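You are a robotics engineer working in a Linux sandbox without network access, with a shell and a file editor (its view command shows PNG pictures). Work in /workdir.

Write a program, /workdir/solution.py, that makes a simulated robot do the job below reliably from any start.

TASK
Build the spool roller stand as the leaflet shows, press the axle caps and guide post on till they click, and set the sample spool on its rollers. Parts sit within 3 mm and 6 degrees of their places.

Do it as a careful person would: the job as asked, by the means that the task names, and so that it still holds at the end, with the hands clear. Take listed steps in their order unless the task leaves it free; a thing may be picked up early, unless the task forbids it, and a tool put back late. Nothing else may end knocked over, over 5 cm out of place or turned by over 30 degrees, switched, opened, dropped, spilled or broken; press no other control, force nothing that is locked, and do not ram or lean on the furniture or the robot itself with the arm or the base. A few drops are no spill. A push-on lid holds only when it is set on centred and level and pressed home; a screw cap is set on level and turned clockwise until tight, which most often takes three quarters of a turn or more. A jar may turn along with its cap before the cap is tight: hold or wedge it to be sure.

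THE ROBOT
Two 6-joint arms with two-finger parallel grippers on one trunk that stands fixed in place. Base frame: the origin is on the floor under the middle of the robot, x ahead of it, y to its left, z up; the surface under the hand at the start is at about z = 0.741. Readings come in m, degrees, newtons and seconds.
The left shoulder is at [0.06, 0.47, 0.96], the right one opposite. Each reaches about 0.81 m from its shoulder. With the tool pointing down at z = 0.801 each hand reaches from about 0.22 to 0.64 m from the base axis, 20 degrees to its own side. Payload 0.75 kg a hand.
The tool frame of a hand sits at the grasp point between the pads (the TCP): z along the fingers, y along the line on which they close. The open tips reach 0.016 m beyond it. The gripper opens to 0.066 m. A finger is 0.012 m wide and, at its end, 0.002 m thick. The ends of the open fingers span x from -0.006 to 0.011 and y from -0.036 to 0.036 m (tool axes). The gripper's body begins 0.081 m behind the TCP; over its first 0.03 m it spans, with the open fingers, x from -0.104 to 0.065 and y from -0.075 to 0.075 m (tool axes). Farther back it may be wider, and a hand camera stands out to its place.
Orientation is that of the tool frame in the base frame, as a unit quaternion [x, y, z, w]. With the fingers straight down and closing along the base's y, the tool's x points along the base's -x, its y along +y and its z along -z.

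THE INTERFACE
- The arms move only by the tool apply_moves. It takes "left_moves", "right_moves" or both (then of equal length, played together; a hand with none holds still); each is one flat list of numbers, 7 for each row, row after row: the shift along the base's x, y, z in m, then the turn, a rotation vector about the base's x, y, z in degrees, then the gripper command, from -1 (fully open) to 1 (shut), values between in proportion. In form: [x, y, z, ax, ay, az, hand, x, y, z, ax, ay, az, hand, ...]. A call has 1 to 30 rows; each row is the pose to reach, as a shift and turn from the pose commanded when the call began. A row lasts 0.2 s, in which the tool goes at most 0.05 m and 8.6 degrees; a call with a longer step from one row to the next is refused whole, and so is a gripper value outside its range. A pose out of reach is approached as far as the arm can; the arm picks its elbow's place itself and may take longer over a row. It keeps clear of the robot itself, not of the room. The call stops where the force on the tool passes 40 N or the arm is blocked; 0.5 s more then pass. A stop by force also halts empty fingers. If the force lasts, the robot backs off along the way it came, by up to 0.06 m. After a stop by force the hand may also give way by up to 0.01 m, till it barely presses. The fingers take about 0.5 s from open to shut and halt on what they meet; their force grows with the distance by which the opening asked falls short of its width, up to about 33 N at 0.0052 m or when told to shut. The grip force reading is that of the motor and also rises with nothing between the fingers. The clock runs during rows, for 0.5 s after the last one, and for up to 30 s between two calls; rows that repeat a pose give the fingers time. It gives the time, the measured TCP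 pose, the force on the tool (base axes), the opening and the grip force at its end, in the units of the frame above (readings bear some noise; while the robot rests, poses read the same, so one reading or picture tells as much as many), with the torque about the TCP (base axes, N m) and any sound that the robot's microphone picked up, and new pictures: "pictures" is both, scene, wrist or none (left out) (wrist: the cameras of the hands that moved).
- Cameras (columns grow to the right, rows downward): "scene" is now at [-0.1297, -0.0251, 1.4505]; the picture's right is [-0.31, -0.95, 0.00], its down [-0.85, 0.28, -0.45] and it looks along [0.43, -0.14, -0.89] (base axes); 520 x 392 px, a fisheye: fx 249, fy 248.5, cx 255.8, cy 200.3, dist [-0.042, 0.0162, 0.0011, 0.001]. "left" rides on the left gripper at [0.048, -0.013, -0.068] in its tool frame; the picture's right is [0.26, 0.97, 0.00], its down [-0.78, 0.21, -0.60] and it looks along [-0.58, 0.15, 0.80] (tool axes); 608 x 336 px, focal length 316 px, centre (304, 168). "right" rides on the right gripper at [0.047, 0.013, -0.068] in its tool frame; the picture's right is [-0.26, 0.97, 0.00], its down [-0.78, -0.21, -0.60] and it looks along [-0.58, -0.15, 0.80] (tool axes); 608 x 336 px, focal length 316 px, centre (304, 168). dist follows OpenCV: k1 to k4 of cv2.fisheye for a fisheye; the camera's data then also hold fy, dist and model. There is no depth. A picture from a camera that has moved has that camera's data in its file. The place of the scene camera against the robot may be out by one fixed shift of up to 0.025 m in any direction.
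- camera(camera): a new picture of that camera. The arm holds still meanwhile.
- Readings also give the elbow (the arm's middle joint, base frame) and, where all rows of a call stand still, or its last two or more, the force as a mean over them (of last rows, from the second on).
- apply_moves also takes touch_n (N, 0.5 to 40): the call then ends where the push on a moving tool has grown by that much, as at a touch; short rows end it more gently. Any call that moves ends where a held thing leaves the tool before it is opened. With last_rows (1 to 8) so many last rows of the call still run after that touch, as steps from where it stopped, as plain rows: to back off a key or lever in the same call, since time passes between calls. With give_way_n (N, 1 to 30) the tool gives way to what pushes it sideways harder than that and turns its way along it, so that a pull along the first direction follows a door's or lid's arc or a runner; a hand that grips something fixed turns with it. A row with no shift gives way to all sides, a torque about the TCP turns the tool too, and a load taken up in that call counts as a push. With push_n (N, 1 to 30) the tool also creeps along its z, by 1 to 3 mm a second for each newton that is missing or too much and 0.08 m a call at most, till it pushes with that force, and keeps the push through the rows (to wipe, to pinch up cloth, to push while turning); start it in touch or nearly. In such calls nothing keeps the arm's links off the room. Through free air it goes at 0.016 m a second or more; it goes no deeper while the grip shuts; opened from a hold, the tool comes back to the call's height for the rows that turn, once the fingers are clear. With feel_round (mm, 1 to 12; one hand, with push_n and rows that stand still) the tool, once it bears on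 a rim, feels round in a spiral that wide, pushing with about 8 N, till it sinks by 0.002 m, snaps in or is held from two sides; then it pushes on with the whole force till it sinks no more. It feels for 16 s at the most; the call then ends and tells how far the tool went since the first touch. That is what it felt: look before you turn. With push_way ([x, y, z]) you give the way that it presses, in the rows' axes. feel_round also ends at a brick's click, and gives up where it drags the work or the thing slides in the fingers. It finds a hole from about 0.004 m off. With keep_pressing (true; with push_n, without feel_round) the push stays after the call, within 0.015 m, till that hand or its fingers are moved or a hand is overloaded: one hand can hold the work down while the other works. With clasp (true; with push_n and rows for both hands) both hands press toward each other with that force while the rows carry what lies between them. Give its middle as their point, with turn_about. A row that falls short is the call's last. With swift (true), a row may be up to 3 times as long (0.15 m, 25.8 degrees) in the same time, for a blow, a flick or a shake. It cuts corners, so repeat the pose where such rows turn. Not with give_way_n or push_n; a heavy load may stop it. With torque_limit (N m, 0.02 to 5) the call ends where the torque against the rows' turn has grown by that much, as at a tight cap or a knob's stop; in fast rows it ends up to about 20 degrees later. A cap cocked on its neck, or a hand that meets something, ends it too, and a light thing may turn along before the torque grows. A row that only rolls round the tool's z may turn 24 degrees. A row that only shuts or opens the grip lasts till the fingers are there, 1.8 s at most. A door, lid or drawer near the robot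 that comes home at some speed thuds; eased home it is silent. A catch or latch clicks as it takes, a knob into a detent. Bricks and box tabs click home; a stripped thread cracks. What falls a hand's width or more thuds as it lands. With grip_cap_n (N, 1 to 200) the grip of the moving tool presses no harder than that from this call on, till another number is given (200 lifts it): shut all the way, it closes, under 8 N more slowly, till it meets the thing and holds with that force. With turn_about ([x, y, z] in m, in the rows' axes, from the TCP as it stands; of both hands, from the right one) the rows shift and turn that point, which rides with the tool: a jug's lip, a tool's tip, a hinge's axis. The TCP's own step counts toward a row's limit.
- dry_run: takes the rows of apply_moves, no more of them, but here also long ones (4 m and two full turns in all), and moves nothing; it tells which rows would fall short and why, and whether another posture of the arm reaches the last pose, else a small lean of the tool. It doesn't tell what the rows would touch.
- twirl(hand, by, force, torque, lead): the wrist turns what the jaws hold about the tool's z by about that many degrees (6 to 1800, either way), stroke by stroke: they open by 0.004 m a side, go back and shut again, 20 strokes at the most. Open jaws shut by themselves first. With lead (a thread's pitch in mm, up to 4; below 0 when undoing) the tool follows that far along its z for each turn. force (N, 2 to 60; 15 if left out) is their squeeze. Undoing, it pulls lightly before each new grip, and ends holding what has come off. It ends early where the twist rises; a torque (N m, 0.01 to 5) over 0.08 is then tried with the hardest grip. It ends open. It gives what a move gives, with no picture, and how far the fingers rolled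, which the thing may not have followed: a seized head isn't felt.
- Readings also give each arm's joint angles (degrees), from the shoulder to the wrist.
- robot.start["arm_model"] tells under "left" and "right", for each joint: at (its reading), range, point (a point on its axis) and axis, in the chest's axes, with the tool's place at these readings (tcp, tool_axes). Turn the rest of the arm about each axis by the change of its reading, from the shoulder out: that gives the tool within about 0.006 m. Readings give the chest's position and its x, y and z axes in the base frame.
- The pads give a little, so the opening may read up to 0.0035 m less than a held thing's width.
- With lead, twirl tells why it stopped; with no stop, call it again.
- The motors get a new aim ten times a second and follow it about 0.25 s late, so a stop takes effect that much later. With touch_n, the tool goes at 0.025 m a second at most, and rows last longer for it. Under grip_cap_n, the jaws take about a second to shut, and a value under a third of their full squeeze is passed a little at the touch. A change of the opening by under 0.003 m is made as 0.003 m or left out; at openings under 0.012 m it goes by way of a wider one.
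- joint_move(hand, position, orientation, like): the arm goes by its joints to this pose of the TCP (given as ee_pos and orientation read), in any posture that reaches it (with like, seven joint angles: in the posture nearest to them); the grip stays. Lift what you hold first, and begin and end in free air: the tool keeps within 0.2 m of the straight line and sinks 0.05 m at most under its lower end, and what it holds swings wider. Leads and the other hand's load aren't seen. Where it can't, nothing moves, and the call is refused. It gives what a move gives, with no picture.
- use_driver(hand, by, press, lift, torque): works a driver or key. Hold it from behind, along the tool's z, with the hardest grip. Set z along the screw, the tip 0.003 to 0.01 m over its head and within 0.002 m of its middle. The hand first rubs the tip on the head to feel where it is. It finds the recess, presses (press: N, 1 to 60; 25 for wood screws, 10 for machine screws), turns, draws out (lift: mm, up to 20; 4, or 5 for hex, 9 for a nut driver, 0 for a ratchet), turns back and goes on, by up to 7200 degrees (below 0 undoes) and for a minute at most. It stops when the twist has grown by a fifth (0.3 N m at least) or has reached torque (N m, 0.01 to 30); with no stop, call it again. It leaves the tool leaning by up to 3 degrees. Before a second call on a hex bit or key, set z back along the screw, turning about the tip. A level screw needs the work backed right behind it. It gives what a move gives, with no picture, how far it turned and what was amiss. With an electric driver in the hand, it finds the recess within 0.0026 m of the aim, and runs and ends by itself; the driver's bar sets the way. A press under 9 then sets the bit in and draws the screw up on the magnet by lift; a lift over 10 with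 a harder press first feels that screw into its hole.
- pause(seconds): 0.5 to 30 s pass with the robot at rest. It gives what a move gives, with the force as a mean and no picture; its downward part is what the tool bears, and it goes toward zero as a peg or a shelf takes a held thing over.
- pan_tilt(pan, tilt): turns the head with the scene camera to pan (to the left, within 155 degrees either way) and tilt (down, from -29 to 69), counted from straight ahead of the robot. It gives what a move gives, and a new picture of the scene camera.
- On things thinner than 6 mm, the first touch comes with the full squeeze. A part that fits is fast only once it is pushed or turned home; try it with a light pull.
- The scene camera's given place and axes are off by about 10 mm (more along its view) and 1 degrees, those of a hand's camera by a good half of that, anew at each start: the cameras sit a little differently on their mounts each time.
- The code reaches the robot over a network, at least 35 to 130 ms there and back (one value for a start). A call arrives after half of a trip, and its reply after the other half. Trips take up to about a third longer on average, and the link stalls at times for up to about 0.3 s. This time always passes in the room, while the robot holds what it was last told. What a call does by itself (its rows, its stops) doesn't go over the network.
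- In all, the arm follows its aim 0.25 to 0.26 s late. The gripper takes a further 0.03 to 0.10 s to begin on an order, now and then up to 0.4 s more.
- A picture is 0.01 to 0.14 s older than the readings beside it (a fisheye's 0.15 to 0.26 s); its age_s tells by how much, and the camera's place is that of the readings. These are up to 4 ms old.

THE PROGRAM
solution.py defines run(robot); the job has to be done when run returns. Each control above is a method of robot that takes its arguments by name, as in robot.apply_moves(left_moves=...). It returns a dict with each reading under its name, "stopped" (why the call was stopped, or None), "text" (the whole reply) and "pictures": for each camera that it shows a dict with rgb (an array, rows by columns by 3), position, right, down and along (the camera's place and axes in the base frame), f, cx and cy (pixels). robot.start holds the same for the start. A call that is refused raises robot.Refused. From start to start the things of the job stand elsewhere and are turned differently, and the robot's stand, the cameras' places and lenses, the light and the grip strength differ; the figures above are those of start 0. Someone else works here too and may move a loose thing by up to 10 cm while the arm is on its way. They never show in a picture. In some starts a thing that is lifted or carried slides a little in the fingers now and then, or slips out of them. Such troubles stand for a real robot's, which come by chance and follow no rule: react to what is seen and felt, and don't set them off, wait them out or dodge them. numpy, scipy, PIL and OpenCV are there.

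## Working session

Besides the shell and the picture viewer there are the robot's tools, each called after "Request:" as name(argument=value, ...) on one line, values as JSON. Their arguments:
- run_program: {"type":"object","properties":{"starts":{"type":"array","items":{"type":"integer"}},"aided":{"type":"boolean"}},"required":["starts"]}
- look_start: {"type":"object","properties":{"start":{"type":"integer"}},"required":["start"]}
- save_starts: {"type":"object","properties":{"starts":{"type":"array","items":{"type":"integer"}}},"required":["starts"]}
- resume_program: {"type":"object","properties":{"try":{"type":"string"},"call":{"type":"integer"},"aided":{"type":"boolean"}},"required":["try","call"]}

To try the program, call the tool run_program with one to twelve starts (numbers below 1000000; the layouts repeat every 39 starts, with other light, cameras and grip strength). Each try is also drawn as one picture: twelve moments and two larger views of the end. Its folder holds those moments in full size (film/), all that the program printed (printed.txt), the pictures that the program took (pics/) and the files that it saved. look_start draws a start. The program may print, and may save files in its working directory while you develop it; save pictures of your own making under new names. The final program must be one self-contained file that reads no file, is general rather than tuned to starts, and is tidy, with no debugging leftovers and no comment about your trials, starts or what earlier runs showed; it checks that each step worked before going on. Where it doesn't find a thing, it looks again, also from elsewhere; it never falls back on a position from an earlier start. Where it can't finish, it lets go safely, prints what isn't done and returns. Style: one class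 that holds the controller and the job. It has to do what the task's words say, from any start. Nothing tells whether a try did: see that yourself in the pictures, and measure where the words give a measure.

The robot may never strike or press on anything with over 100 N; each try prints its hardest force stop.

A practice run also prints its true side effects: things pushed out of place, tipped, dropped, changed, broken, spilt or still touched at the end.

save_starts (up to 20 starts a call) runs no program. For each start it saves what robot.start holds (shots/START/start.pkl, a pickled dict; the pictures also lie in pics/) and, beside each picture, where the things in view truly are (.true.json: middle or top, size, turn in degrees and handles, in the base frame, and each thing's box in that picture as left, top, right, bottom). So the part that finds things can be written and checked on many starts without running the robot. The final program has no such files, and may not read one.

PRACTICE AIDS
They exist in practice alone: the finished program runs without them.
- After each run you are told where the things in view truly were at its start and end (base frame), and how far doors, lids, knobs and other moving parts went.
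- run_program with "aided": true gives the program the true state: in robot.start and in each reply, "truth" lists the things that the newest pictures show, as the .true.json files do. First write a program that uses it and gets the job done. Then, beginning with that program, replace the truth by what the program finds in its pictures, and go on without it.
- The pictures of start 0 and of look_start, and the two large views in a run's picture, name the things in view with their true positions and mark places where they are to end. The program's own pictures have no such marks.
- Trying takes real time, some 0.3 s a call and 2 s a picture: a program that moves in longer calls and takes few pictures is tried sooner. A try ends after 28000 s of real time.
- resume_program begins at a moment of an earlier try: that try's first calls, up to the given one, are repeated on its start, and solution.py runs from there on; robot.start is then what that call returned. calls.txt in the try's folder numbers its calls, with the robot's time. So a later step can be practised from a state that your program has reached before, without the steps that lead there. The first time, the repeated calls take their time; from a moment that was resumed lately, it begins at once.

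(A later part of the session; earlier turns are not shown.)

Request:
run_program(starts=[18,1,8,3,0,9,12,25], aided=true)

```text
start 18: the program ran to its end; ended at 2988 s after 2140 calls; force stops 1, the hardest at 40 N; side effects: none; picture: runs/098_start18/film.png
truly, at the start (base frame, m): roller stand base middle [0.524, -0.111, 0.755], turned -24.0 degrees; blue bearing middle [0.45, 0.15, 0.763], turned 176.0 degrees; blue bearing middle [0.445, 0.078, 0.763], turned 176.0 degrees; blue bearing middle [0.515, 0.145, 0.763], turned 176.0 degrees; blue bearing middle [0.51, 0.073, 0.763], turned 176.0 degrees; flanged roller middle [0.582, 0.105, 0.765], turned 176.0 degrees; flanged roller middle [0.652, 0.1, 0.765], turned 176.0 degrees; steel axle middle [0.417, -0.351, 0.761], turned -10.0 degrees; steel axle middle [0.47, -0.359, 0.761], turned -10.0 degrees; small sample spool middle [0.577, -0.372, 0.817], turned -9.0 degrees; black axle cap middle [0.385, 0.18, 0.751], turned 88.0 degrees; black axle cap middle [0.38, 0.112, 0.751], turned 69.0 degrees; filament guide post middle [0.388, -0.216, 0.776], turned -89.0 degrees; bearing rack middle [0.552, 0.107, 0.753], turned -94.0 degrees; axle rack middle [0.524, -0.364, 0.752], turned -99.0 degrees
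truly, at the end (base frame, m): roller stand base middle [0.431, -0.06, 0.755], turned -46.0 degrees; blue bearing middle [0.449, 0.007, 0.767], turned 51.0 degrees; blue bearing middle [0.392, -0.049, 0.766], turned 57.0 degrees; flanged roller middle [0.474, -0.018, 0.766], turned -136.0 degrees; flanged roller middle [0.417, -0.075, 0.766], turned -136.0 degrees; steel axle middle [0.475, -0.02, 0.766], turned 44.0 degrees; steel axle middle [0.417, -0.075, 0.766], turned 44.0 degrees; small sample spool middle [0.445, -0.046, 0.837], turned 42.0 degrees; black axle cap middle [0.381, -0.037, 0.766], turned -149.0 degrees; black axle cap middle [0.438, 0.018, 0.766], turned -135.0 degrees; filament guide post middle [0.383, -0.107, 0.782], turned -46.0 degrees; axle rack middle [0.526, -0.363, 0.752], turned -99.0 degrees; ring gear middle [0.44, -0.623, 0.755], turned -94.0 degrees; planet gear middle [0.549, -0.526, 0.755], turned -87.0 degrees; blue t-shirt middle [0.592, 0.503, 0.764], its own corners (two of the hem, then the upper outer ends) [[0.54, 0.484, 0.746], [0.596, 0.509, 0.744], [0.62, 0.439, 0.744], [0.557, 0.621, 0.744]], the middle of its top edge [0.64, 0.535, 0.744], 22% lying open; planet gear middle [0.568, -0.603, 0.755], turned -94.0 degrees
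trouble: 7 the base does not show where it should be
2140 calls 163 pics 2988.4 s; real 3616

start 1: the program ran to its end; ended at 3176 s after 2473 calls; force stops 0; side effects: none; picture: runs/098_start1/film.png
truly, at the start (base frame, m): roller stand base middle [0.412, 0.032, 0.761], turned -45.0 degrees; blue bearing middle [0.446, 0.337, 0.769], turned 154.0 degrees; blue bearing middle [0.415, 0.272, 0.769], turned 154.0 degrees; blue bearing middle [0.505, 0.308, 0.769], turned 154.0 degrees; blue bearing middle [0.473, 0.244, 0.769], turned 154.0 degrees; flanged roller middle [0.552, 0.245, 0.771], turned 154.0 degrees; flanged roller middle [0.614, 0.214, 0.771], turned 154.0 degrees; steel axle middle [0.378, -0.191, 0.767], turned -10.0 degrees; steel axle middle [0.43, -0.199, 0.767], turned -10.0 degrees; small sample spool middle [0.537, -0.212, 0.823], turned -9.0 degrees; black axle cap middle [0.344, 0.327, 0.757], turned 60.0 degrees; black axle cap middle [0.345, 0.242, 0.757], turned 88.0 degrees; filament guide post middle [0.288, -0.079, 0.782], turned -101.0 degrees; bearing rack middle [0.525, 0.258, 0.759], turned -116.0 degrees; axle rack middle [0.485, -0.204, 0.758], turned -99.0 degrees
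truly, at the end (base frame, m): roller stand base middle [0.399, -0.021, 0.761], turned -112.0 degrees; blue bearing middle [0.468, -0.01, 0.773], turned -3.0 degrees; blue bearing middle [0.394, 0.02, 0.772], turned 152.0 degrees; flanged roller middle [0.455, -0.044, 0.772], turned -22.0 degrees; flanged roller middle [0.38, -0.014, 0.772], turned -23.0 degrees; steel axle middle [0.454, -0.045, 0.772], turned -29.0 degrees; steel axle middle [0.38, -0.015, 0.772], turned -9.0 degrees; small sample spool middle [0.418, -0.027, 0.843], turned -22.0 degrees; black axle cap middle [0.4, 0.034, 0.772], turned 155.0 degrees; black axle cap middle [0.474, 0.004, 0.772], turned 158.0 degrees; filament guide post middle [0.337, 0.004, 0.788], turned -112.0 degrees; ring gear middle [0.408, -0.46, 0.761], turned -94.0 degrees; red bearing middle [0.302, -0.563, 0.752], turned -94.0 degrees; planet gear middle [0.517, -0.363, 0.761], turned -87.0 degrees; planet gear middle [0.537, -0.44, 0.761], turned -94.0 degrees; bearing rack middle [0.523, 0.259, 0.759], turned -116.0 degrees
trouble: 7 the axle does not go in
trouble: 7 the axle does not go in
2473 calls 200 pics 3175.9 s; real 3553

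start 8: the program ran to its end; ended at 1035 s after 688 calls; force stops 0; side effects: none; picture: runs/098_start8/film.png
truly, at the start (base frame, m): roller stand base middle [0.376, -0.079, 0.752], turned 151.0 degrees; blue bearing middle [0.328, 0.188, 0.76], turned 174.0 degrees; blue bearing middle [0.393, 0.181, 0.76], turned 174.0 degrees; blue bearing middle [0.385, 0.11, 0.76], turned 174.0 degrees; flanged roller middle [0.458, 0.138, 0.762], turned 174.0 degrees; flanged roller middle [0.528, 0.131, 0.762], turned 174.0 degrees; steel axle middle [0.367, -0.283, 0.758], turned 2.0 degrees; steel axle middle [0.42, -0.279, 0.758], turned 2.0 degrees; small sample spool middle [0.528, -0.268, 0.814], turned 4.0 degrees; black axle cap middle [0.291, 0.268, 0.749], turned 79.0 degrees; filament guide post middle [0.313, -0.247, 0.773], turned -52.0 degrees; axle rack middle [0.475, -0.272, 0.749], turned -86.0 degrees; planet gear middle [0.503, -0.441, 0.752], turned -76.0 degrees; bearing rack middle [0.428, 0.141, 0.75], turned -96.0 degrees; planet gear middle [0.584, -0.446, 0.752], turned -69.0 degrees; planet gear middle [0.537, -0.513, 0.752], turned -83.0 degrees
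truly, at the end (base frame, m): roller stand base middle [0.321, -0.042, 0.752], turned -105.0 degrees; blue bearing middle [0.388, -0.023, 0.764], turned -15.0 degrees; blue bearing middle [0.311, -0.002, 0.764], turned -15.0 degrees; flanged roller middle [0.378, -0.058, 0.763], turned -15.0 degrees; flanged roller middle [0.301, -0.037, 0.763], turned -15.0 degrees; steel axle middle [0.353, -0.146, 0.757], turned -71.0 degrees; steel axle middle [0.422, -0.278, 0.758], turned 2.0 degrees; small sample spool middle [0.53, -0.267, 0.814], turned 4.0 degrees; filament guide post middle [0.313, -0.247, 0.773], turned -52.0 degrees; blue t-shirt middle [0.347, 0.577, 0.762], its own corners (two of the hem, then the upper outer ends) [[0.3, 0.548, 0.743], [0.351, 0.584, 0.742], [0.387, 0.52, 0.741], [0.29, 0.687, 0.741]], the middle of its top edge [0.388, 0.618, 0.742], 22% lying open; ring gear middle [0.415, -0.557, 0.752], turned -83.0 degrees; planet gear middle [0.503, -0.441, 0.752], turned -76.0 degrees; axle rack middle [0.476, -0.271, 0.749], turned -86.0 degrees; planet gear middle [0.537, -0.513, 0.752], turned -83.0 degrees; planet gear middle [0.584, -0.446, 0.752], turned -69.0 degrees; red bearing middle [0.33, -0.678, 0.743], turned -83.0 degrees
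trouble: 5 no camera gets a view of the place
trouble: 6 the axle slipped out of the fingers
trouble: 6 the axle cannot be gripped
trouble: 6 the axle cannot be gripped
trouble: 6 the axle cannot be gripped
trouble: 6 the axle cannot be gripped
trouble: 6 the axle cannot be gripped
trouble: 6 the axle cannot be gripped
trouble: 6 the axle cannot be gripped
trouble: 6 the axle cannot be gripped
trouble: 6 the axle cannot be gripped
trouble: 6 the axle cannot be gripped
Not mounted: axle, axle, axle cap, axle cap, guide post, spool - the axle cannot be gripped
688 calls 101 pics 1035.1 s; real 775

start 3: the program ran to its end; ended at 4167 s after 3207 calls; force stops 6, the hardest at 40 N; side effects: none; picture: runs/098_start3/film.png
truly, at the start (base frame, m): roller stand base middle [0.458, -0.034, 0.758], turned 111.0 degrees; blue bearing middle [0.41, 0.224, 0.766], turned -174.0 degrees; blue bearing middle [0.418, 0.153, 0.766], turned -174.0 degrees; blue bearing middle [0.475, 0.232, 0.766], turned -174.0 degrees; blue bearing middle [0.483, 0.16, 0.766], turned -174.0 degrees; flanged roller middle [0.548, 0.204, 0.768], turned -174.0 degrees; flanged roller middle [0.618, 0.211, 0.768], turned -174.0 degrees; steel axle middle [0.423, -0.235, 0.764], turned -14.0 degrees; steel axle middle [0.474, -0.246, 0.764], turned -14.0 degrees; small sample spool middle [0.581, -0.266, 0.82], turned -12.0 degrees; black axle cap middle [0.393, 0.078, 0.754], turned 119.0 degrees; filament guide post middle [0.309, -0.135, 0.779], turned -121.0 degrees; bearing rack middle [0.518, 0.2, 0.756], turned -84.0 degrees; axle rack middle [0.529, -0.254, 0.755], turned -102.0 degrees
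truly, at the end (base frame, m): roller stand base middle [0.359, -0.037, 0.758], turned -106.0 degrees; flanged roller middle [0.417, -0.054, 0.769], turned 164.0 degrees; flanged roller middle [0.34, -0.033, 0.768], turned 164.0 degrees; steel axle middle [0.365, -0.15, 0.756], turned 85.0 degrees; small sample spool middle [0.582, -0.265, 0.82], turned -12.0 degrees; black axle cap middle [0.499, -0.142, 0.754], turned 30.0 degrees; filament guide post middle [0.378, -0.261, 0.779], turned -151.0 degrees; ring gear middle [0.414, -0.549, 0.758], turned -91.0 degrees; planet gear middle [0.518, -0.446, 0.758], turned -84.0 degrees; blue t-shirt middle [0.503, 0.584, 0.767], its own corners (two of the hem, then the upper outer ends) [[0.452, 0.562, 0.749], [0.507, 0.59, 0.747], [0.534, 0.522, 0.747], [0.461, 0.7, 0.747]], the middle of its top edge [0.549, 0.619, 0.747], 22% lying open; planet gear middle [0.541, -0.521, 0.758], turned -91.0 degrees; red bearing middle [0.314, -0.657, 0.749], turned -91.0 degrees; axle rack middle [0.53, -0.254, 0.755], turned -102.0 degrees; planet gear middle [0.598, -0.462, 0.758], turned -77.0 degrees; bearing rack middle [0.517, 0.201, 0.756], turned -84.0 degrees; planet carrier middle [0.574, -0.62, 0.755], turned -61.0 degrees
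trouble: 6 the axle does not go in
trouble: 6 the axle does not go in
trouble: 7 the base does not show where it should be
trouble: 7 the axle slipped out of the fingers
trouble: 7 the axle does not go in
trouble: 7 stopped (right hand): the held thing left the tool; the commanded pose is now the measured one
trouble: 7 the axle is nowhere to be seen
trouble: 7 the axle is nowhere to be seen
trouble: 7 the axle does not go in
trouble: 7 stopped in row 8 (right hand): the held thing left the tool; the commanded pose is now the measured one
trouble: 7 the axle is nowhere to be seen
trouble: 7 stopped (right hand): the held thing left the tool; the commanded pose is now the measured one
Not mounted: axle, axle cap, axle cap, guide post, spool - stopped (right hand): the held thing left the tool; the commanded pose is now the measured one
3207 calls 293 pics 4167.0 s; real 4964

start 0: the program ran to its end; ended at 3408 s after 2728 calls; force stops 9, the hardest at 40 N; side effects: none; picture: runs/098_start0/film.png
truly, at the start (base frame, m): roller stand base middle [0.49, -0.024, 0.754], turned 17.0 degrees; blue bearing middle [0.387, 0.23, 0.761], turned -175.0 degrees; blue bearing middle [0.394, 0.158, 0.761], turned -175.0 degrees; blue bearing middle [0.452, 0.236, 0.761], turned -175.0 degrees; blue bearing middle [0.458, 0.164, 0.761], turned -175.0 degrees; flanged roller middle [0.525, 0.207, 0.763], turned -175.0 degrees; flanged roller middle [0.594, 0.213, 0.763], turned -175.0 degrees; steel axle middle [0.35, -0.217, 0.759], turned -3.0 degrees; steel axle middle [0.403, -0.218, 0.759], turned -3.0 degrees; small sample spool middle [0.511, -0.218, 0.815], turned -2.0 degrees; black axle cap middle [0.423, 0.355, 0.75], turned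 75.0 degrees; filament guide post middle [0.327, 0.022, 0.775], turned -114.0 degrees; axle rack middle [0.458, -0.217, 0.75], turned -92.0 degrees; bearing rack middle [0.495, 0.204, 0.752], turned -85.0 degrees; planet gear middle [0.514, -0.374, 0.754], turned -84.0 degrees; ring gear middle [0.411, -0.477, 0.753], turned -91.0 degrees
truly, at the end (base frame, m): roller stand base middle [0.366, -0.041, 0.754], turned -107.0 degrees; blue bearing middle [0.433, -0.024, 0.765], turned 5.0 degrees; blue bearing middle [0.357, -0.001, 0.765], turned 2.0 degrees; blue bearing middle [0.338, -0.069, 0.767], turned -137.0 degrees; flanged roller middle [0.423, -0.058, 0.764], turned -16.0 degrees; flanged roller middle [0.347, -0.036, 0.765], turned -166.0 degrees; steel axle middle [0.423, -0.059, 0.765], turned -17.0 degrees; steel axle middle [0.346, -0.04, 0.766], turned -10.0 degrees; small sample spool middle [0.512, -0.218, 0.815], turned -2.0 degrees; filament guide post middle [0.389, 0.298, 0.775], turned -31.0 degrees; ring gear middle [0.411, -0.477, 0.753], turned -91.0 degrees; red bearing middle [0.31, -0.585, 0.745], turned -91.0 degrees; planet gear middle [0.514, -0.374, 0.754], turned -84.0 degrees; planet gear middle [0.538, -0.449, 0.754], turned -91.0 degrees; bearing rack middle [0.493, 0.205, 0.752], turned -85.0 degrees; blue t-shirt middle [0.501, 0.656, 0.763], its own corners (two of the hem, then the upper outer ends) [[0.45, 0.634, 0.744], [0.505, 0.662, 0.743], [0.532, 0.594, 0.742], [0.459, 0.772, 0.743]], the middle of its top edge [0.547, 0.691, 0.743], 22% lying open
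trouble: 6 stopped (right hand): the held thing left the tool; the commanded pose is now the measured one
trouble: 6 no camera gets a view of the place
trouble: 7 there is no free way for the hand
Not mounted: axle, axle cap, axle cap, guide post, spool - there is no free way for the hand
2728 calls 179 pics 3407.9 s; real 4443

start 9: the program ran to its end; ended at 1008 s after 472 calls; force stops 0; side effects: none; picture: runs/098_start9/film.png
truly, at the start (base frame, m): roller stand base middle [0.487, -0.163, 0.762], turned 152.0 degrees; blue bearing middle [0.428, 0.119, 0.77], turned 179.0 degrees; blue bearing middle [0.426, 0.047, 0.77], turned 179.0 degrees; blue bearing middle [0.493, 0.118, 0.77], turned 179.0 degrees; blue bearing middle [0.491, 0.046, 0.77], turned 179.0 degrees; flanged roller middle [0.562, 0.081, 0.772], turned 179.0 degrees; flanged roller middle [0.632, 0.08, 0.772], turned 179.0 degrees; steel axle middle [0.404, -0.384, 0.768], turned -1.0 degrees; steel axle middle [0.457, -0.383, 0.768], turned -1.0 degrees; small sample spool middle [0.565, -0.379, 0.824], turned 1.0 degrees; black axle cap middle [0.368, 0.089, 0.758], turned 122.0 degrees; black axle cap middle [0.386, -0.025, 0.758], turned 109.0 degrees; filament guide post middle [0.387, -0.158, 0.783], turned -60.0 degrees; bearing rack middle [0.532, 0.082, 0.76], turned -91.0 degrees; axle rack middle [0.512, -0.38, 0.759], turned -89.0 degrees
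truly, at the end (base frame, m): roller stand base middle [0.391, -0.057, 0.762], turned -120.0 degrees; blue bearing middle [0.428, 0.119, 0.77], turned 179.0 degrees; blue bearing middle [0.426, 0.047, 0.77], turned 179.0 degrees; blue bearing middle [0.493, 0.118, 0.77], turned 179.0 degrees; blue bearing middle [0.491, 0.046, 0.77], turned 179.0 degrees; flanged roller middle [0.562, 0.081, 0.772], turned 179.0 degrees; flanged roller middle [0.632, 0.08, 0.772], turned 179.0 degrees; steel axle middle [0.404, -0.384, 0.768], turned -1.0 degrees; steel axle middle [0.457, -0.383, 0.768], turned -1.0 degrees; small sample spool middle [0.565, -0.379, 0.824], turned 1.0 degrees; black axle cap middle [0.348, 0.028, 0.758], turned 87.0 degrees; black axle cap middle [0.532, -0.236, 0.758], turned 30.0 degrees; filament guide post middle [0.412, -0.256, 0.783], turned -150.0 degrees; axle rack middle [0.512, -0.38, 0.759], turned -89.0 degrees; planet gear middle [0.522, -0.545, 0.762], turned -88.0 degrees; ring gear middle [0.412, -0.641, 0.762], turned -95.0 degrees
trouble: 0 the views of the base do not agree
trouble: 0 the views of the base do not agree
Not mounted: bearing, bearing, bearing, bearing, roller, roller, axle, axle, axle cap, axle cap, guide post, spool - the views of the base do not agree
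472 calls 95 pics 1007.8 s; real 668

start 12: the program ran to its end; ended at 2637 s after 1977 calls; force stops 2, the hardest at 40 N; side effects: none; picture: runs/098_start12/film.png
truly, at the start (base frame, m): roller stand base middle [0.444, -0.046, 0.757], turned -107.0 degrees; blue bearing middle [0.413, 0.212, 0.764], turned -160.0 degrees; blue bearing middle [0.438, 0.145, 0.764], turned -160.0 degrees; blue bearing middle [0.474, 0.235, 0.764], turned -160.0 degrees; blue bearing middle [0.499, 0.167, 0.764], turned -160.0 degrees; flanged roller middle [0.552, 0.225, 0.766], turned -160.0 degrees; flanged roller middle [0.618, 0.249, 0.766], turned -160.0 degrees; steel axle middle [0.392, -0.245, 0.762], turned -6.0 degrees; steel axle middle [0.445, -0.249, 0.762], turned -6.0 degrees; small sample spool middle [0.553, -0.254, 0.818], turned -4.0 degrees; filament guide post middle [0.284, -0.068, 0.778], turned -107.0 degrees; bearing rack middle [0.524, 0.215, 0.755], turned -70.0 degrees; axle rack middle [0.5, -0.25, 0.754], turned -94.0 degrees; planet gear middle [0.507, -0.426, 0.757], turned -86.0 degrees
truly, at the end (base frame, m): roller stand base middle [0.374, 0.042, 0.757], turned -86.0 degrees; blue bearing middle [0.432, 0.082, 0.768], turned 17.0 degrees; flanged roller middle [0.434, 0.046, 0.767], turned -176.0 degrees; flanged roller middle [0.354, 0.041, 0.767], turned -176.0 degrees; steel axle middle [0.434, 0.045, 0.768], turned 4.0 degrees; small sample spool middle [0.395, 0.044, 0.839], turned 4.0 degrees; black axle cap middle [0.431, 0.098, 0.768], turned 16.0 degrees; filament guide post middle [0.308, 0.037, 0.784], turned -84.0 degrees; ring gear middle [0.4, -0.526, 0.756], turned -93.0 degrees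; planet gear middle [0.507, -0.426, 0.757], turned -86.0 degrees; planet gear middle [0.528, -0.503, 0.757], turned -93.0 degrees; red bearing middle [0.296, -0.63, 0.748], turned -93.0 degrees; axle rack middle [0.5, -0.25, 0.754], turned -94.0 degrees; blue t-shirt middle [0.529, 0.604, 0.766], its own corners (two of the hem, then the upper outer ends) [[0.478, 0.583, 0.747], [0.534, 0.609, 0.746], [0.559, 0.54, 0.745], [0.492, 0.721, 0.746]], the middle of its top edge [0.577, 0.636, 0.746], 22% lying open; planet gear middle [0.586, -0.446, 0.757], turned -79.0 degrees; bearing rack middle [0.523, 0.215, 0.755], turned -70.0 degrees
1977 calls 160 pics 2636.9 s; real 3077

start 25: the program ran to its end; ended at 2824 s after 1806 calls; force stops 0; side effects: none; picture: runs/098_start25/film.png
truly, at the start (base frame, m): roller stand base middle [0.515, -0.013, 0.751], turned 83.0 degrees; blue bearing middle [0.426, 0.197, 0.758], turned 173.0 degrees; blue bearing middle [0.417, 0.125, 0.758], turned 173.0 degrees; blue bearing middle [0.491, 0.189, 0.758], turned 173.0 degrees; blue bearing middle [0.482, 0.117, 0.758], turned 173.0 degrees; flanged roller middle [0.556, 0.145, 0.76], turned 173.0 degrees; flanged roller middle [0.625, 0.136, 0.76], turned 173.0 degrees; steel axle middle [0.413, -0.203, 0.756], turned -9.0 degrees; steel axle middle [0.465, -0.21, 0.756], turned -9.0 degrees; small sample spool middle [0.573, -0.22, 0.812], turned -7.0 degrees; black axle cap middle [0.336, 0.184, 0.747], turned 98.0 degrees; black axle cap middle [0.408, 0.034, 0.747], turned 82.0 degrees; filament guide post middle [0.284, -0.156, 0.772], turned -86.0 degrees; bearing rack middle [0.526, 0.148, 0.749], turned -97.0 degrees; axle rack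 middle [0.52, -0.214, 0.748], turned -97.0 degrees
truly, at the end (base frame, m): roller stand base middle [0.361, -0.024, 0.751], turned -112.0 degrees; blue bearing middle [0.429, -0.013, 0.762], turned -15.0 degrees; blue bearing middle [0.403, -0.08, 0.763], turned -28.0 degrees; blue bearing middle [0.355, 0.016, 0.763], turned -10.0 degrees; blue bearing middle [0.329, -0.05, 0.763], turned -45.0 degrees; flanged roller middle [0.416, -0.047, 0.762], turned 158.0 degrees; flanged roller middle [0.342, -0.017, 0.762], turned 159.0 degrees; steel axle middle [0.416, -0.048, 0.762], turned -22.0 degrees; steel axle middle [0.342, -0.018, 0.763], turned 124.0 degrees; small sample spool middle [0.577, -0.219, 0.813], turned -7.0 degrees; black axle cap middle [0.37, 0.051, 0.745], turned 79.0 degrees; black axle cap middle [0.435, 0.001, 0.762], turned 157.0 degrees; filament guide post middle [0.36, -0.225, 0.772], turned -149.0 degrees; ring gear middle [0.388, -0.571, 0.75], turned -95.0 degrees; planet gear middle [0.498, -0.476, 0.751], turned -88.0 degrees; planet gear middle [0.516, -0.553, 0.751], turned -95.0 degrees
trouble: 7 stopped (right hand): the held thing left the tool; the commanded pose is now the measured one
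trouble: 9 the axle cap cannot be gripped
trouble: 9 the axle cap cannot be gripped
trouble: 9 the axle cap cannot be gripped
trouble: 9 the axle cap cannot be gripped
trouble: 9 the axle cap cannot be gripped
trouble: 9 the axle cap cannot be gripped
trouble: 9 the axle cap cannot be gripped
trouble: 9 the axle cap cannot be gripped
trouble: 9 the axle cap cannot be gripped
trouble: 9 the axle cap cannot be gripped
Not mounted: axle cap, guide post, spool - the axle cap cannot be gripped
1806 calls 151 pics 2824.0 s; real 3331
```

```bash
cd /workdir; cat > tools/ov.sh <<'E'
#!/bin/sh
# overview of a run
python3 /workdir/tools/ev.py $1 ${2:-0} ${3:-9999} '^(> press|> line_up|> refind|> move_to|> slide|> seize axle a|PRINT (seat|trouble|dbg vice)|TEXT (heard|stop))' | grep -v 'trouble: [0-9]* stopped' | cut -c1-64 | sed 's/^[0-9]* dbg vice /v/; s/^\(v.*\) \[.*/\1/; s/> line_up \(.\).*/L\1/; s/> press_home \([0-9]*\).*/P\1/; s/> seize.*/S/; s/^[0-9]* seat /s/; s/ *$//; s/TEXT //; s/stopped.*(\(.\).* hand): the/\1/; s/trouble: [0-9]* /!/; s/the //g' | awk '/^v/{n++;l=$0;next} {if(n)printf "%dx%s;",n,l; n=0; printf "%s;",$0}'; echo
E
for s in 18 1 8 3 0 12 25; do echo == $s; tools/ov.sh 098_start$s | sed 's/.*;s4 /s4 /1' ; done | cut -c1-2600
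```

```text
== 18
s4 [-.8 .1 .2] .2;s5 [.4 0 .5] .8;2094 Lr;s11 [-.7 -.4 -.5] .5;
== 1
s4 [.3 .2 -.1] 1.2;s5 [.9 .3 .3] 1.5;2418 Lr;s11 [-.5 -.4 -.5] .4;
== 8
s4 [.7 .3 .3] .3;483 Ll;490 !no camera gets a view of place;535 Ll;s5 [.7 .4 .2] .1;575 S;595 Lr;639 r held thing left tool; the;641 !axle slipped out of fingers;656 > refind axle;668 S;668 !axle cannot be gripped;671 S;671 !axle cannot be gripped;673 S;673 !axle cannot be gripped;675 S;675 !axle cannot be gripped;677 S;677 !axle cannot be gripped;679 S;679 !axle cannot be gripped;681 S;681 !axle cannot be gripped;683 S;683 !axle cannot be gripped;685 S;685 !axle cannot be gripped;687 S;687 !axle cannot be gripped;
== 3
s4 [.8 .4 -.3] .2;610 Ll;s5 [.3 .2 .1] .4;646 S;661 Lr;722 Lr;787 Lr;851 !axle does not go in;879 S;897 Lr;961 Lr;1022 Lr;1085 !axle does not go in;1108 S;1126 Lr;1193 Lr;s6 [18 -.7 .7] 1.5;1400 P6;61xvr 20 -2.3;s6 [0 -.7 .4] .7;1684 > slide_base;1711 S;1728 Lr;1851 r force on tool p;1903 r force on tool p;1940 r force on tool p;1955 r force on tool p;1975 r force on tool p;1997 r force on tool p;2065 !base does not show where it should be;s7 [82.6 1.8 -9.8] 8.8;2080 > move_to_spot guide post;2112 S;2175 r held thing left tool; th;2177 !axle slipped out of fingers;2194 > refind base;2214 > slide_base;2241 S;2241 > refind axle;2304 Lr;2372 Lr;2434 Lr;2500 !axle does not go in;2522 S;2541 Lr;2613 Lr;2679 Lr;2686 r held thing left tool; th;2699 > refind axle;2765 !axle is nowhere to be seen;2768 > refind axle;2834 !axle is nowhere to be seen;2837 > refind axle;2843 S;2858 Lr;2921 Lr;2987 Lr;3054 !axle does not go in;3073 S;3090 Lr;3091 r held thing left the;3101 > refind axle;3171 !axle is nowhere to be seen;3173 > refind axle;3179 S;3199 r held thing left tool; th;
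== 0
s4 [.1 -.1 .3] .3;552 Ll;s5 [.5 .1 0] .3;594 S;608 r held thing left tool; the;619 > refind axle;630 S;647 Lr;654 !no camera gets a view of place;676 S;691 Lr;804 r force on tool pa;843 r force on tool pa;s6 [82.8 -.1 -8.2] 5.9;898 S;968 r force on tool pa;1039 r force on tool p;1067 r force on tool p;1133 r force on tool p;1174 r force on tool p;1218 r force on tool p;1296 r force on tool p;s6 [24.3 -.1 -.9] 1.3;1344 S;s6 [21 -.1 -.2] .7;1435 > slide_base;1463 S;s6 [20.6 -.1 -.1] .4;1532 P6;26xvr 28 -2.6;s6 [-.1 -.7 .5] .5;1682 > slide_base;1712 S;1731 Lr;s7 [21.7 -.5 .3] 1.9;1898 S;s7 [20.9 -.2 -.1] .8;1983 S;s7 [21 -.3 -.1] 2.2;2068 S;s7 [20.9 -.2 -.2] 1.4;2149 S;s7 [20.7 -.1 -.3] .7;2220 S;s7 [20.9 -.3 0] 1.8;2295 S;s7 [20.9 -.4 .1] 1.9;2369 S;s7 [20.9 -.4 .2] 2.1;2438 S;s7 [20.6 -.1 -.2] 1.7;2513 P7;21xvr 0 -11.1;s7 [4.3 1 1.5] 1.4;2657 > slide_base;s5 [.3 .6 1.1] 2;2690 P7;2717 !there is no free way for hand;
== 12
s4 [.1 .3 .3] 0;s5 [0 .1 .4] .3;1929 Lr;s11 [0 -.5 0] .1;
== 25
s4 [-.3 0 0] .2;1042 P6;25xvr 30 -2.5;s6 [-.3 -.6 .3] .4;1207 > slide_base;1239 S;1255 r held thing left tool; th;1266 > refind axle;1278 S;1296 Lr;s7 [19.1 -.2 .3] 1.9;1484 P7;19xvr 30 -2.5;s7 [-.2 .5 .1] .4;1629 Ll;s8 [-1.5 .1 -.2] .8;1671 P8;4xv12 .5;1690 heard: snap;1xv17 -1.7;s8 [.2 0 -.4] .7;1724 Ll;1768 > refind axle cap;1786 !axle cap cannot be gripped;1789 !axle cap cannot be gripped;1791 !axle cap cannot be gripped;1793 !axle cap cannot be gripped;1795 !axle cap cannot be gripped;1797 !axle cap cannot be gripped;1799 !axle cap cannot be gripped;1801 !axle cap cannot be gripped;1803 !axle cap cannot be gripped;1805 !axle cap cannot be gripped;
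```

```bash
cd /workdir && for r in runs/09[48]_start*; do awk -v r=${r#runs/} '/seiz axle [0-9]/{f=$0; sub(/.*seiz axle /,"",f); sub(/ yaw.*/,"",f)} /> close_on .* axle$/{c=1;next} c&&/width/{w=$0; sub(/.*width /,"",w); sub(/grasp err /,"",w); c=0; n=$1; o=r" "n" "w" "f; p=1} p&&/left the tool|slipped/{print o,"SLIP",$1-n;p=0} p&&/dbg feed/{print o;p=0}' $r/ev.txt; done | sed 's/  */ /g; s/\[ /[/g; s/ \]/]/g; s/_start/_/; s/\([[ -]\)0\./\1./g' | awk '{print}' | sed 's/ d \[[^]]*\]//' | grep -v "^098_0 \(9\|1[0-4]\|1[89]\|2\)"
```

```text
094_1 540 12.8 [-.2 .6 .2 -.7 -.2 .2] .90/156 err[-5.8 .4 -2.]
094_1 913 12.8 [. .2 -.1 -.3 -.2 .3] .92/155 err[-4.7 -.1 -2.5] SLIP 5
094_1 957 12.8 [.3 -.5 .1 .2 .1 .4] .84/164 err[-7.3 -.3 -1.]
094_6 600 12.9 [.2 .1 -.2 -.4 . .4] .82/129 err[9.3 -.1 -.7]
094_6 935 12.9 [.1 . .2 -.3 -. .1] .74/139 err[9.4 -. -.8]
094_8 549 13.3 [.6 .8 -.1 -.4 -.1 -.1] .82/167 err[1. 3.3 -1.7] SLIP 2
094_8 587 12.9 [-.7 .3 -.9 . . -.] .71/179 err[.1 2.8 .4]
098_0 607 13.0 [-.2 .4 .1 . .1 -.3] .73/148 err[-5.6 1.7 -1.4] SLIP 1
098_0 688 13.0 [-.2 .9 -.9 -.1 -. -.] .60/169 err[-6.1 2.2 .1]
098_0 1728 13.0 [-.3 .4 -.2 .3 .6 .] .69/186 err[-6.5 2.8 -.4]
098_1 662 12.8 [.1 .3 .4 -.4 -.1 -.1] .90/155 err[-6.1 -.2 -2.1]
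098_1 1145 12.8 [.3 .2 . .1 -.2 .3] .91/147 err[-5.3 -.4 -2.2]
098_1 1387 12.8 [-.2 -. .1 -.2 . .4] .86/150 err[-5.5 -.2 -2.2]
098_1 1631 12.8 [-.7 .8 .1 -.2 -.3 -.] .88/165 err[-5.8 -.6 -2.5]
098_12 609 12.6 [.4 .7 -.1 -.1 .2 .4] .80/136 err[2.4 1. -1.4]
098_12 1261 12.9 [-.2 .1 -.2 -. -. .] .75/128 err[2.3 1.3 -1.6]
098_18 681 13.3 [.7 .1 . .1 .6 -.6] .90/157 err[13.5 -2.1 -.4]
098_18 1247 13.3 [-. -. -.1 .3 .8 -.] .62/185 err[13. -.3 .2]
098_25 671 13.0 [-.2 .7 -. -.3 -.1 -.1] .77/142 err[.6 4.6 -1.7]
098_25 1254 13.0 [.9 .5 -.3 -.1 .2 -.2] .77/155 err[1.6 4.6 -1.4] SLIP 1
098_25 1292 13.0 [-.4 .2 -1.1 -.1 . .3] .84/148 err[.7 4.4 -.6]
098_3 658 12.9 [-.3 -.1 . -.1 -.3 .] .88/122 err[2.1 .9 -.9]
098_3 894 12.9 [.1 -.3 .4 .1 .1 -.1] .86/122 err[2.8 .7 -1.3]
098_3 1123 12.9 [1.3 -.6 .3 .1 -. .1] .81/122 err[5.5 .8 -3.]
098_3 1724 12.9 [-1.1 1.5 -.8 -1.1 -.9 .2] .87/132 err[1.9 .7 -1.6]
098_3 2129 12.9 [-.8 .9 -.8 -.5 -.6 -.1] .71/118 err[. 1.5 -.4]
098_3 2301 13.3 [.4 .3 .1 .1 .3 -.] .74/154 err[.1 .9 -6.]
098_3 2538 13.3 [.3 .1 -.1 .2 .1 -.1] .72/116 err[-1.3 -. -5.8]
098_3 2855 12.9 [-.4 .2 -.2 .1 . .3] .84/130 err[-. .2 -3.]
098_3 3087 12.9 [-. .1 .3 .1 .1 .1] .87/123 err[.3 .7 -2.9] SLIP 4
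098_3 3196 12.9 [-. 1.1 -.5 .1 .1 .1] .78/130 err[.4 .5 -3.1] SLIP 3
098_8 590 13.3 [-.7 .5 .1 -.2 -.1 -.2] .77/165 err[-.4 2.2 -1.3]
```

```bash
cd /workdir && python3 tools/ev.py 098_start3 655 1240 'fit.*(insp|thre|reac)|PRINT' | cut -c1-100 | sed 's/^[0-9]* dbg feed //' | tr '\n' ';' | cut -c1-5000
```

```text
674 f270 insp axle .72/202 d [1.1 0 -2.2 -1.3 -1.4 -.9] err[3.2 .8 -2.8] tilt 89 ;678 f271 reac base .79/297 d [.5 .5 -.4 -.3 0 -.2] err[1 2.4 .4] ;687 f272 thre base NONE ;0:95.7 ;1:93.8 ;1:93.9 ;3:94.1 ;5:94 ;5:94 ;735 f277 insp axle .72/206 d [.3 0 -1.5 -2.1 -2 -.5] err[2.7 1.2 -4.7] tilt 89 ;739 f278 reac base .79/299 d [.4 .6 -.6 -.2 0 -.1] err[1.4 2.1 .3] ;750 f279 thre base NONE ;0:95.5 ;1:93.3 ;1:93.2 ;3:93.3 ;5:93.2 ;5:93.1 ;800 f284 insp axle .75/198 d [-.5 .1 .8 .6 5 .3] err[2.5 1.7 -3.9] tilt 86 ;804 f285 reac base .80/297 d [.1 .6 0 -.2 0 -.1] err[1 1.9 .7] ;813 f286 thre base NONE ;0:95.2 ;1:93.5 ;1:93.5 ;3:93.4 ;5:93.6 ;5:93.5 ;851 trouble: 6 the axle does not go in ;858 f287 insp axle .89/115 d [-2 .3 1.8 .4 -2.1 1.8] err[3.6 1.5 -1.2] tilt 88 ;912 f295 insp axle .70/197 d [.9 .2 -.8 .1 -1.1 -1.4] err[3.1 1.8 -3.5] tilt 87 ;916 f296 reac base .81/300 d [.5 .8 -.3 -.2 -.1 -.1] err[.7 2.3 .4] ;927 f297 thre base NONE ;0:95.7 ;1:93.6 ;1:93.7 ;3:93.8 ;5:93.6 ;5:93.7 ;972 f302 insp axle .73/195 d [-.8 .1 -.3 -.3 5.8 .5] err[2.4 2 -2.5] tilt 87 ;976 f303 reac base .78/298 d [.1 .2 -.3 -.2 0 -.2] err[.5 2.5 .4] ;988 f304 thre base NONE ;0:95.2 ;0:93.7 ;1:93.6 ;3:93.6 ;5:93.7 ;5:93.9 ;1033 f309 insp axle .72/199 d [.1 -.2 -.1 .1 1.2 .3] err[2 2 -1.6] tilt 87 ;1037 f310 reac base .78/296 d [.2 .7 -.5 -.2 0 -.2] err[1 1.4 .4] ;1046 f311 thre base NONE ;0:96.4 [-.8 -1.3] ;2:94.3 [.9 2.2] ;2:93.4 ;3:93.3 ;5:93.3 ;5:93.4 ;1085 trouble: 6 the axle does not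 go in ;1091 f312 insp axle .83/113 d [-.9 .1 .8 1.2 3.5 1.2] err[2.9 1.3 -.1] tilt 89 ;1139 f320 insp axle .73/188 d [.1 .1 1.1 1.3 -5.8 -.7] err[1.3 1.9 -1.7] tilt 86 ;1143 f321 reac base .80/297 d [0 .6 -.3 -.1 0 -.2] err[.7 1.9 .3] ;1153 f322 thre base NONE ;0:94.1 [1.9 1.3] ;0:93.4 [2.1 .3] ;1:93.6 ;3:93.6 ;5:93.6 ;1208 f327 insp axle .81/193 d [-1.5 .3 2.2 1.9 -2.9 1.4] err[-.1 1.5 2] tilt 89 ;1213 f328 reac base .80/297 d [.4 .6 -.4 -.1 0 -.1] err[.6 1.6 .4] ;1222 f329 thre base NONE ;0:94.5 [.7 1.5] ;0:92.3 ;0:90.8 ;1:90.1 ;2:90.2 ;
```

```bash
cd /workdir && cat tools/fits.py; python3 tools/tr.py 098_25 1250 1259 right; echo;  python3 tools/tr.py 098_0 603 612 right; echo; python3 tools/tr.py 094_start1 910 919 right; python3 tools/fits.py 098_start3 2 1.6 320x200 270 277 295 327
```

```text
# usage: fits.py RUN cols scale WxH|- fit...
exec(open('/workdir/tools/replay.py').read()); L=load(sys.argv[1]); ims=[]
for i in sys.argv[5:]:
    if ':' in i: L=load(i.split(':')[0]); i=i.split(':')[1]
    b,t,V,F=restore(L,int(i))
    for v in V: ims.append(show(b,t,v,F['pose'],float(sys.argv[3]),None if sys.argv[4]=='-' else tuple(map(int,sys.argv[4].split('x'))))); cv2.putText(ims[-1],i,(3,14),0,.5,(0,0,255),1)
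mont(ims,int(sys.argv[2]))


910 j 211.0 91.4 20.1 r 0 0 0 F 0 -2 -1 w 21.5; 911 j 210.8 91.9 20.4 r 0 0 0 F 0 0 0 w 21.5; 912 a 210.5 92.2 20.6 r 0 0 0 F -1 -1 0 w 12.8; 913 j 210.8 93.0 21.0 r 0 0 0 F -1 1 -4 w 12.8; 914 j 210.4 93.0 25.5 r 0 0 0 F -1 1 -5 w 12.8; 915 j 211.7 92.3 39.1 r 0 0 0 F 0 0 -4 w 12.8; 916 j 211.6 92.5 39.6 r 0 0 0 F -3 2 -4 w 12.8; 917 j 210.1 94.1 54.7 r 1 1 0 F -2 2 -4 w 0.3; 918 j 210.2 93.9 54.6 r 1 1 0 F 0 -1 0 w 0.0; Traceback (most recent call last):
  File "/workdir/tools/tr.py", line 3, in <module>
    d=sorted(glob.glob(f'/workdir/runs/{A[0]}*'),key=len)[0]; L=pickle.load(open(d+'/log.pkl','rb')); lo,hi,h=int(A[1]),int(A[2]),A[3]
      ~~~~~~~~~~~~~~~~~~~~~~~~~~~~~~~~~~~~~~~~~~~~~~~~~~~^^^
IndexError: list index out of range
Traceback (most recent call last):
  File "/workdir/tools/tr.py", line 3, in <module>
    d=sorted(glob.glob(f'/workdir/runs/{A[0]}*'),key=len)[0]; L=pickle.load(open(d+'/log.pkl','rb')); lo,hi,h=int(A[1]),int(A[2]),A[3]
      ~~~~~~~~~~~~~~~~~~~~~~~~~~~~~~~~~~~~~~~~~~~~~~~~~~~^^^
IndexError: list index out of range
```

```bash
cd /workdir && python3 tools/tr.py 098_start25 1250 1259 right; echo;  python3 tools/tr.py 098_start0 603 612 right; echo; python3 - <<'E'
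import pickle
for r,a,b in ('098_start25',1253,1256),('098_start0',606,609):
    L=pickle.load(open(f'/workdir/runs/{r}/log.pkl','rb'))
    for c in L['calls'][a:b]: print(c[2]['time'],c[2]['right_grip_width'],c[2]['right_grip_force'],c[2]['stopped'])
E
```

```text
1250 j 198.6 159.4 20.6 r 0 0 0 F 1 -1 3 w 20.9; 1251 j 198.5 159.4 20.6 r 0 0 0 F 1 -1 3 w 20.9; 1252 j 198.7 159.3 20.2 r 0 0 0 F 3 -1 3 w 20.9; 1253 a 198.3 157.8 20.0 r 0 0 0 F 3 -2 5 w 13.0; 1254 j 196.5 158.0 24.1 r 0 0 0 F 0 -1 -1 w 0.0; 1255 j 196.8 157.7 23.9 r -1 0 0 F 0 0 -1 w 0.0; 1256 j 196.8 157.7 23.9 r -1 0 0 F 0 -1 -1 w 0.0; 1257 j 196.7 157.0 23.9 r -1 0 0 F -3 3 -3 w 0.0; 1258 j 196.0 151.9 38.1 r -1 1 0 F -3 3 -3 w 0.0; 
603 j 259.9 49.9 28.9 r 0 0 0 F 2 -1 2 w 21.2; 604 j 257.4 52.8 21.7 r 0 1 0 F 0 1 2 w 21.2; 605 j 258.7 52.2 19.4 r 0 0 0 F 3 -3 3 w 21.2; 606 a 257.8 52.6 19.3 r 0 1 0 F 2 -2 5 w 13.0; 607 j 256.6 53.3 25.2 r 1 1 0 F 0 0 1 w 0.0; 608 j 256.9 51.9 24.9 r 0 1 0 F 1 -2 -1 w 0.0; 609 j 255.4 53.1 25.2 r 1 1 1 F -2 2 0 w 0.0; 610 j 254.8 53.3 26.7 r 1 1 1 F -2 2 -3 w 0.0; 611 j 256.4 50.1 39.8 r 0 1 1 F -1 0 -4 w 0.0; 
1805.7 0.013 33.0 None
1807.0 0.0 26.0 stopped (right hand): the held thing left the tool; the commanded pose is now the measured one
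1807.9 0.0 25.7 None
961.9 0.013 32.7 None
963.1 0.0 24.7 stopped (right hand): the held thing left the tool; the commanded pose is now the measured one
963.9 0.0 24.9 None
```

View /workdir/v/a.png

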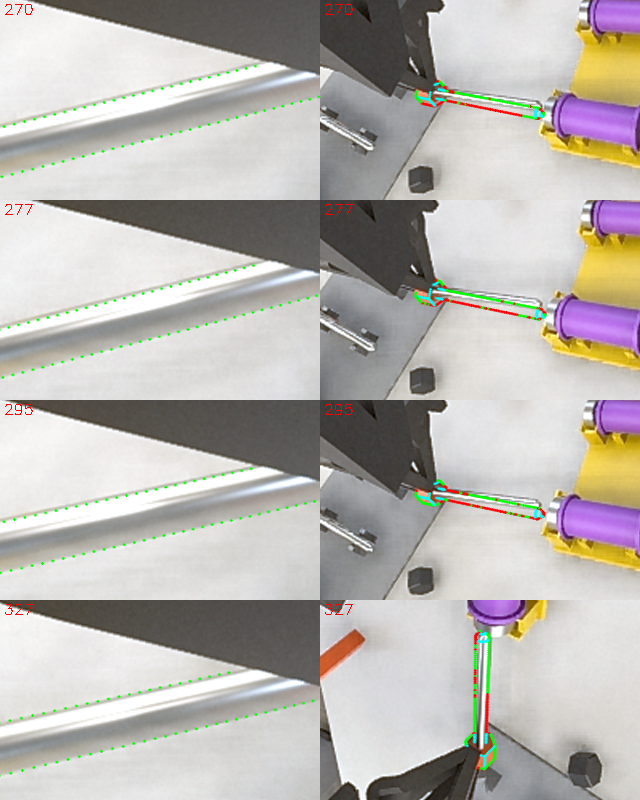

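```bash
cd /workdir && tools/fd.sh 098_start0 690 1010 | cut -c1-2200; tools/fd.sh 098_start3 1730 2070 | cut -c1-1500;  tools/fd.sh 098_start8 595 650; cat > tools/tru.py <<'E'
# tru.py RUN lo hi y: true places in the stand's frame at each picture
import sys,glob,pickle,numpy as np
d=sorted(glob.glob(f'/workdir/runs/{sys.argv[1]}*'),key=len)[0]; L=pickle.load(open(d+'/log.pkl','rb')); y=float(sys.argv[4]); last=''
for i in range(int(sys.argv[2]),min(int(sys.argv[3]),len(L['calls']))):
    n,_,r=L['calls'][i]
    if n!='camera': continue
    T=r['truth']; T=T['things'] if isinstance(T,dict) else T; B=[t for t in T if t['name']=='roller stand base']
    if not B: continue
    B=B[0]; a=np.radians(B['yaw']); R=np.array([[np.cos(a),np.sin(a),0],[-np.sin(a),np.cos(a),0],[0,0,1]]); o=f"B{B['centre'][:2]}{B['yaw']:.0f}/{B['tilt']}"
    for t in T:
        p=R@(np.array(t['centre'])-[*B['centre'][:2],B['foot_top_z'][0]])*1000-[0,y,24]
        if abs(p[1])<30 and abs(p[0])<130 and t is not B and 'rack' not in t['name']: o+=f" {t['name'].split()[-1][:3]}({p[0]:.0f} {p[1]:.0f} {p[2]:.0f} y{(t['yaw']-B['yaw'])%180-90:.0f} t{t['tilt']-90})"
    if o!=last: print(i,o)
    last=o
E
python3 tools/tru.py 098_start0 690 910 60;  python3 tools/tru.py 098_start3 1730 2080 -20; python3 tools/tru.py 098_start8 595 660 60
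```

```text
0:96.7;1:94.8;2:91.3(-.6 1.6);0:91.5;2:91.3;4:91.2;5:91.1;0:91.3;2:91.3;4:91.2;6:91;8:90.5;9:89;10:89;12:88.9;13:88.6;15:88.4;17:87;18:86.3;19:86.3;21:85.9;23:85.7;24:85.6;24j:85.4;24j:85.3;24j:85.1;24j:84.8;24:84.9;24j:84.5;24j:84.1;804  in row 2 (right): force on too;14:86.2;16:84.4;17:84.4;19:84.1;20:84.1;22:83.8;24:83.6;24:83.6;24j:83.4;24j:83;24j:82.5;24:82.3;24j:82.4;24j:81.7;24j:81.6;843  in row 2 (right): force on too;14:83.7;16:82.2;17:82.1;19:82;21:81.7;22:81.6;24j:81.6;24j:81.5;24j:81.6;24j:81.6;898 seat 6(82.8 -.1 -8.2)5.9;0:82.8;2:82.6;4:82.3;5:82.1;7:81.9;9:81.6;11:81.4;13:80.7;14:80.3;15:80.2;17:79.8;19:79.4;21:79.1;22:78.9;24:78.7;24j:77.9;24:77.6;968  in row 2 (right): force on too;14:79.5;16:77.8;17:77.6;19:77.4;20:77.2;22:76.8;24:76.3;24:76.1;24j:75.7;24:75.4;24j:74.5;24:74;24j:72.8;24:72.3(1.2 1.4);24j:71.3(1.1 1.2);24:70.8(1 1.5);
0:96.1;1:94.3;2:92.1;1:92.1;3:92.2;5:92.1;0:92.1;2:91.9;4:92;6:92;8:92;10:90.4;10:90.4;12:90.2;14:90.2;16:89.8;18:89.2;19:89;21:88.9;23:88.9;24:88.9;24j:88.8;24j:88.7;24j:88.6;24j:88.3;24j:88.1;24:88.2;24j:88.1;24j:87.9;24j:81.4(-.5 3);21:81.4;23:81.4;24:81.4;24j:81.3;24j:81.2;24j:80.8;1851  in row 2 (right): force on to;14:81;16:80.6;18:80.3;20:80.2;22:80.1;24:80.3;24:80.3;24j:80.1;24j:80;24j:79.5;24j:79.4;24j:79.7;24j:79.2;24:79.2;24j:79.2;24j:78.9;24j:78.9;24j:78.6;24j:78.7;1903  in row 2 (right): force on to;14:78.8;16:78.6;18:78.8;20:78.6;22:78.5;24:78.4;24j:78.2;24j:78.1;24:78.1;24j:78;24j:77.6;24j:77.3;24j:76.8;24:76.7;1940  in row 2 (right): force on to;14:76.6;16:76.3;18:76.2;20:76.2;22:76.2;24:76.1;1955  in row 2 (right): force on to;14:76.3;16:75.8;18:75.9;20:75.7;22:75.7;24:75.9;24:75.8;24j:75.8;1975  in row 2 (right): force on to;14:75.3;16:75.3;18:75.4;20:75.3;22:75.3;24:75.2;24j:74.9;24j:74.7;1997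  in row 2 (right): force on to;14:70.9(-.3 1.7);13:71.3;15:71.4(-.3 -1.6);17:71.3(-.4 -1.6);19:71.3;20:71.3;22:71.2;24:71.1;24j:70.9;24j:70.9;24j:70.9;24j:70.8;24j:70.9;24j:70.8;24j:70.8;24j:70.8;2065 trouble: 7 base does not show where it should be;
0:96.1;1:93.1;0:91.3;0:91.2;639  (right): held thing left tool;;641 trouble: 6 axle slipped out of fingers;
693 B[0.37, -0.004]-106/0 bea(-36 -1 0 y0 t0) bea(36 -1 0 y0 t0) rol(1 -1 -1 y0 t0) axl(103 -14 48 y19 t-4)
702 B[0.37, -0.004]-106/0 bea(-36 -1 0 y0 t0) bea(36 -1 0 y0 t0) rol(1 -1 -1 y0 t0) axl(103 -2 4 y19 t-4)
707 B[0.37, -0.004]-106/0 bea(-36 -1 0 y0 t0) rol(1 -1 -1 y0 t0) axl(103 -2 4 y18 t-4)
724 B[0.37, -0.005]-106/0 bea(-37 0 0 y0 t0) rol(-1 0 -1 y0 t0) axl(102 -3 4 y17 t-4)
894 B[0.37, -0.002]-106/0 bea(-37 0 0 y0 t0) bea(36 0 0 y0 t0) rol(-2 -0 -1 y0 t0) axl(83 0 -5 y-90 t-6)
1730 B[0.379, 0.015]-90/0 bea(-36 -0 -1 y0 t0) bea(35 -0 -1 y0 t0) rol(-1 -0 -2 y0 t0) axl(100 1 46 y0 t0)
1740 B[0.379, 0.015]-90/0 bea(-36 -0 -1 y0 t0) bea(35 -0 -1 y0 t0) rol(-1 -0 -2 y0 t0) axl(102 -0 -1 y2 t1)
1746 B[0.379, 0.015]-90/0 bea(-36 -0 -1 y0 t0) rol(-1 -0 -2 y0 t0) axl(102 -1 -1 y2 t1)
1755 B[0.38, 0.015]-90/0 bea(-36 -1 -1 y0 t0) rol(-1 -1 -2 y1 t0) axl(102 -2 -1 y2 t1)
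2064 B[0.375, 0.034]-91/0 bea(-37 0 -1 y0 t0) bea(35 -3 4 y9 t4) rol(-2 -0 -2 y0 t0) axl(83 -1 -4 y-15 t-10)
597 B[0.321, -0.042]-106/0 bea(-36 0 0 y0 t0) bea(36 1 0 y0 t0) rol(0 0 -1 y0 t0) axl(104 4 42 y-8 t-2)
605 B[0.321, -0.042]-106/0 bea(-36 0 0 y0 t0) bea(36 1 0 y0 t0) rol(0 0 -1 y0 t0) axl(102 4 -5 y-7 t-2)
610 B[0.321, -0.042]-106/0 bea(-36 0 0 y0 t0) rol(0 0 -1 y0 t0) axl(102 4 -5 y-6 t-2)
620 B[0.321, -0.042]-105/0 bea(-36 -0 0 y0 t0) rol(1 -1 -1 y0 t0) axl(104 1 -5 y-7 t-2)
655 B[0.321, -0.042]-105/0 bea(-36 -0 0 y0 t0) bea(37 -0 0 y4 t4) rol(1 -1 -1 y0 t0) axl(92 -2 -7 y-56 t-8)
```

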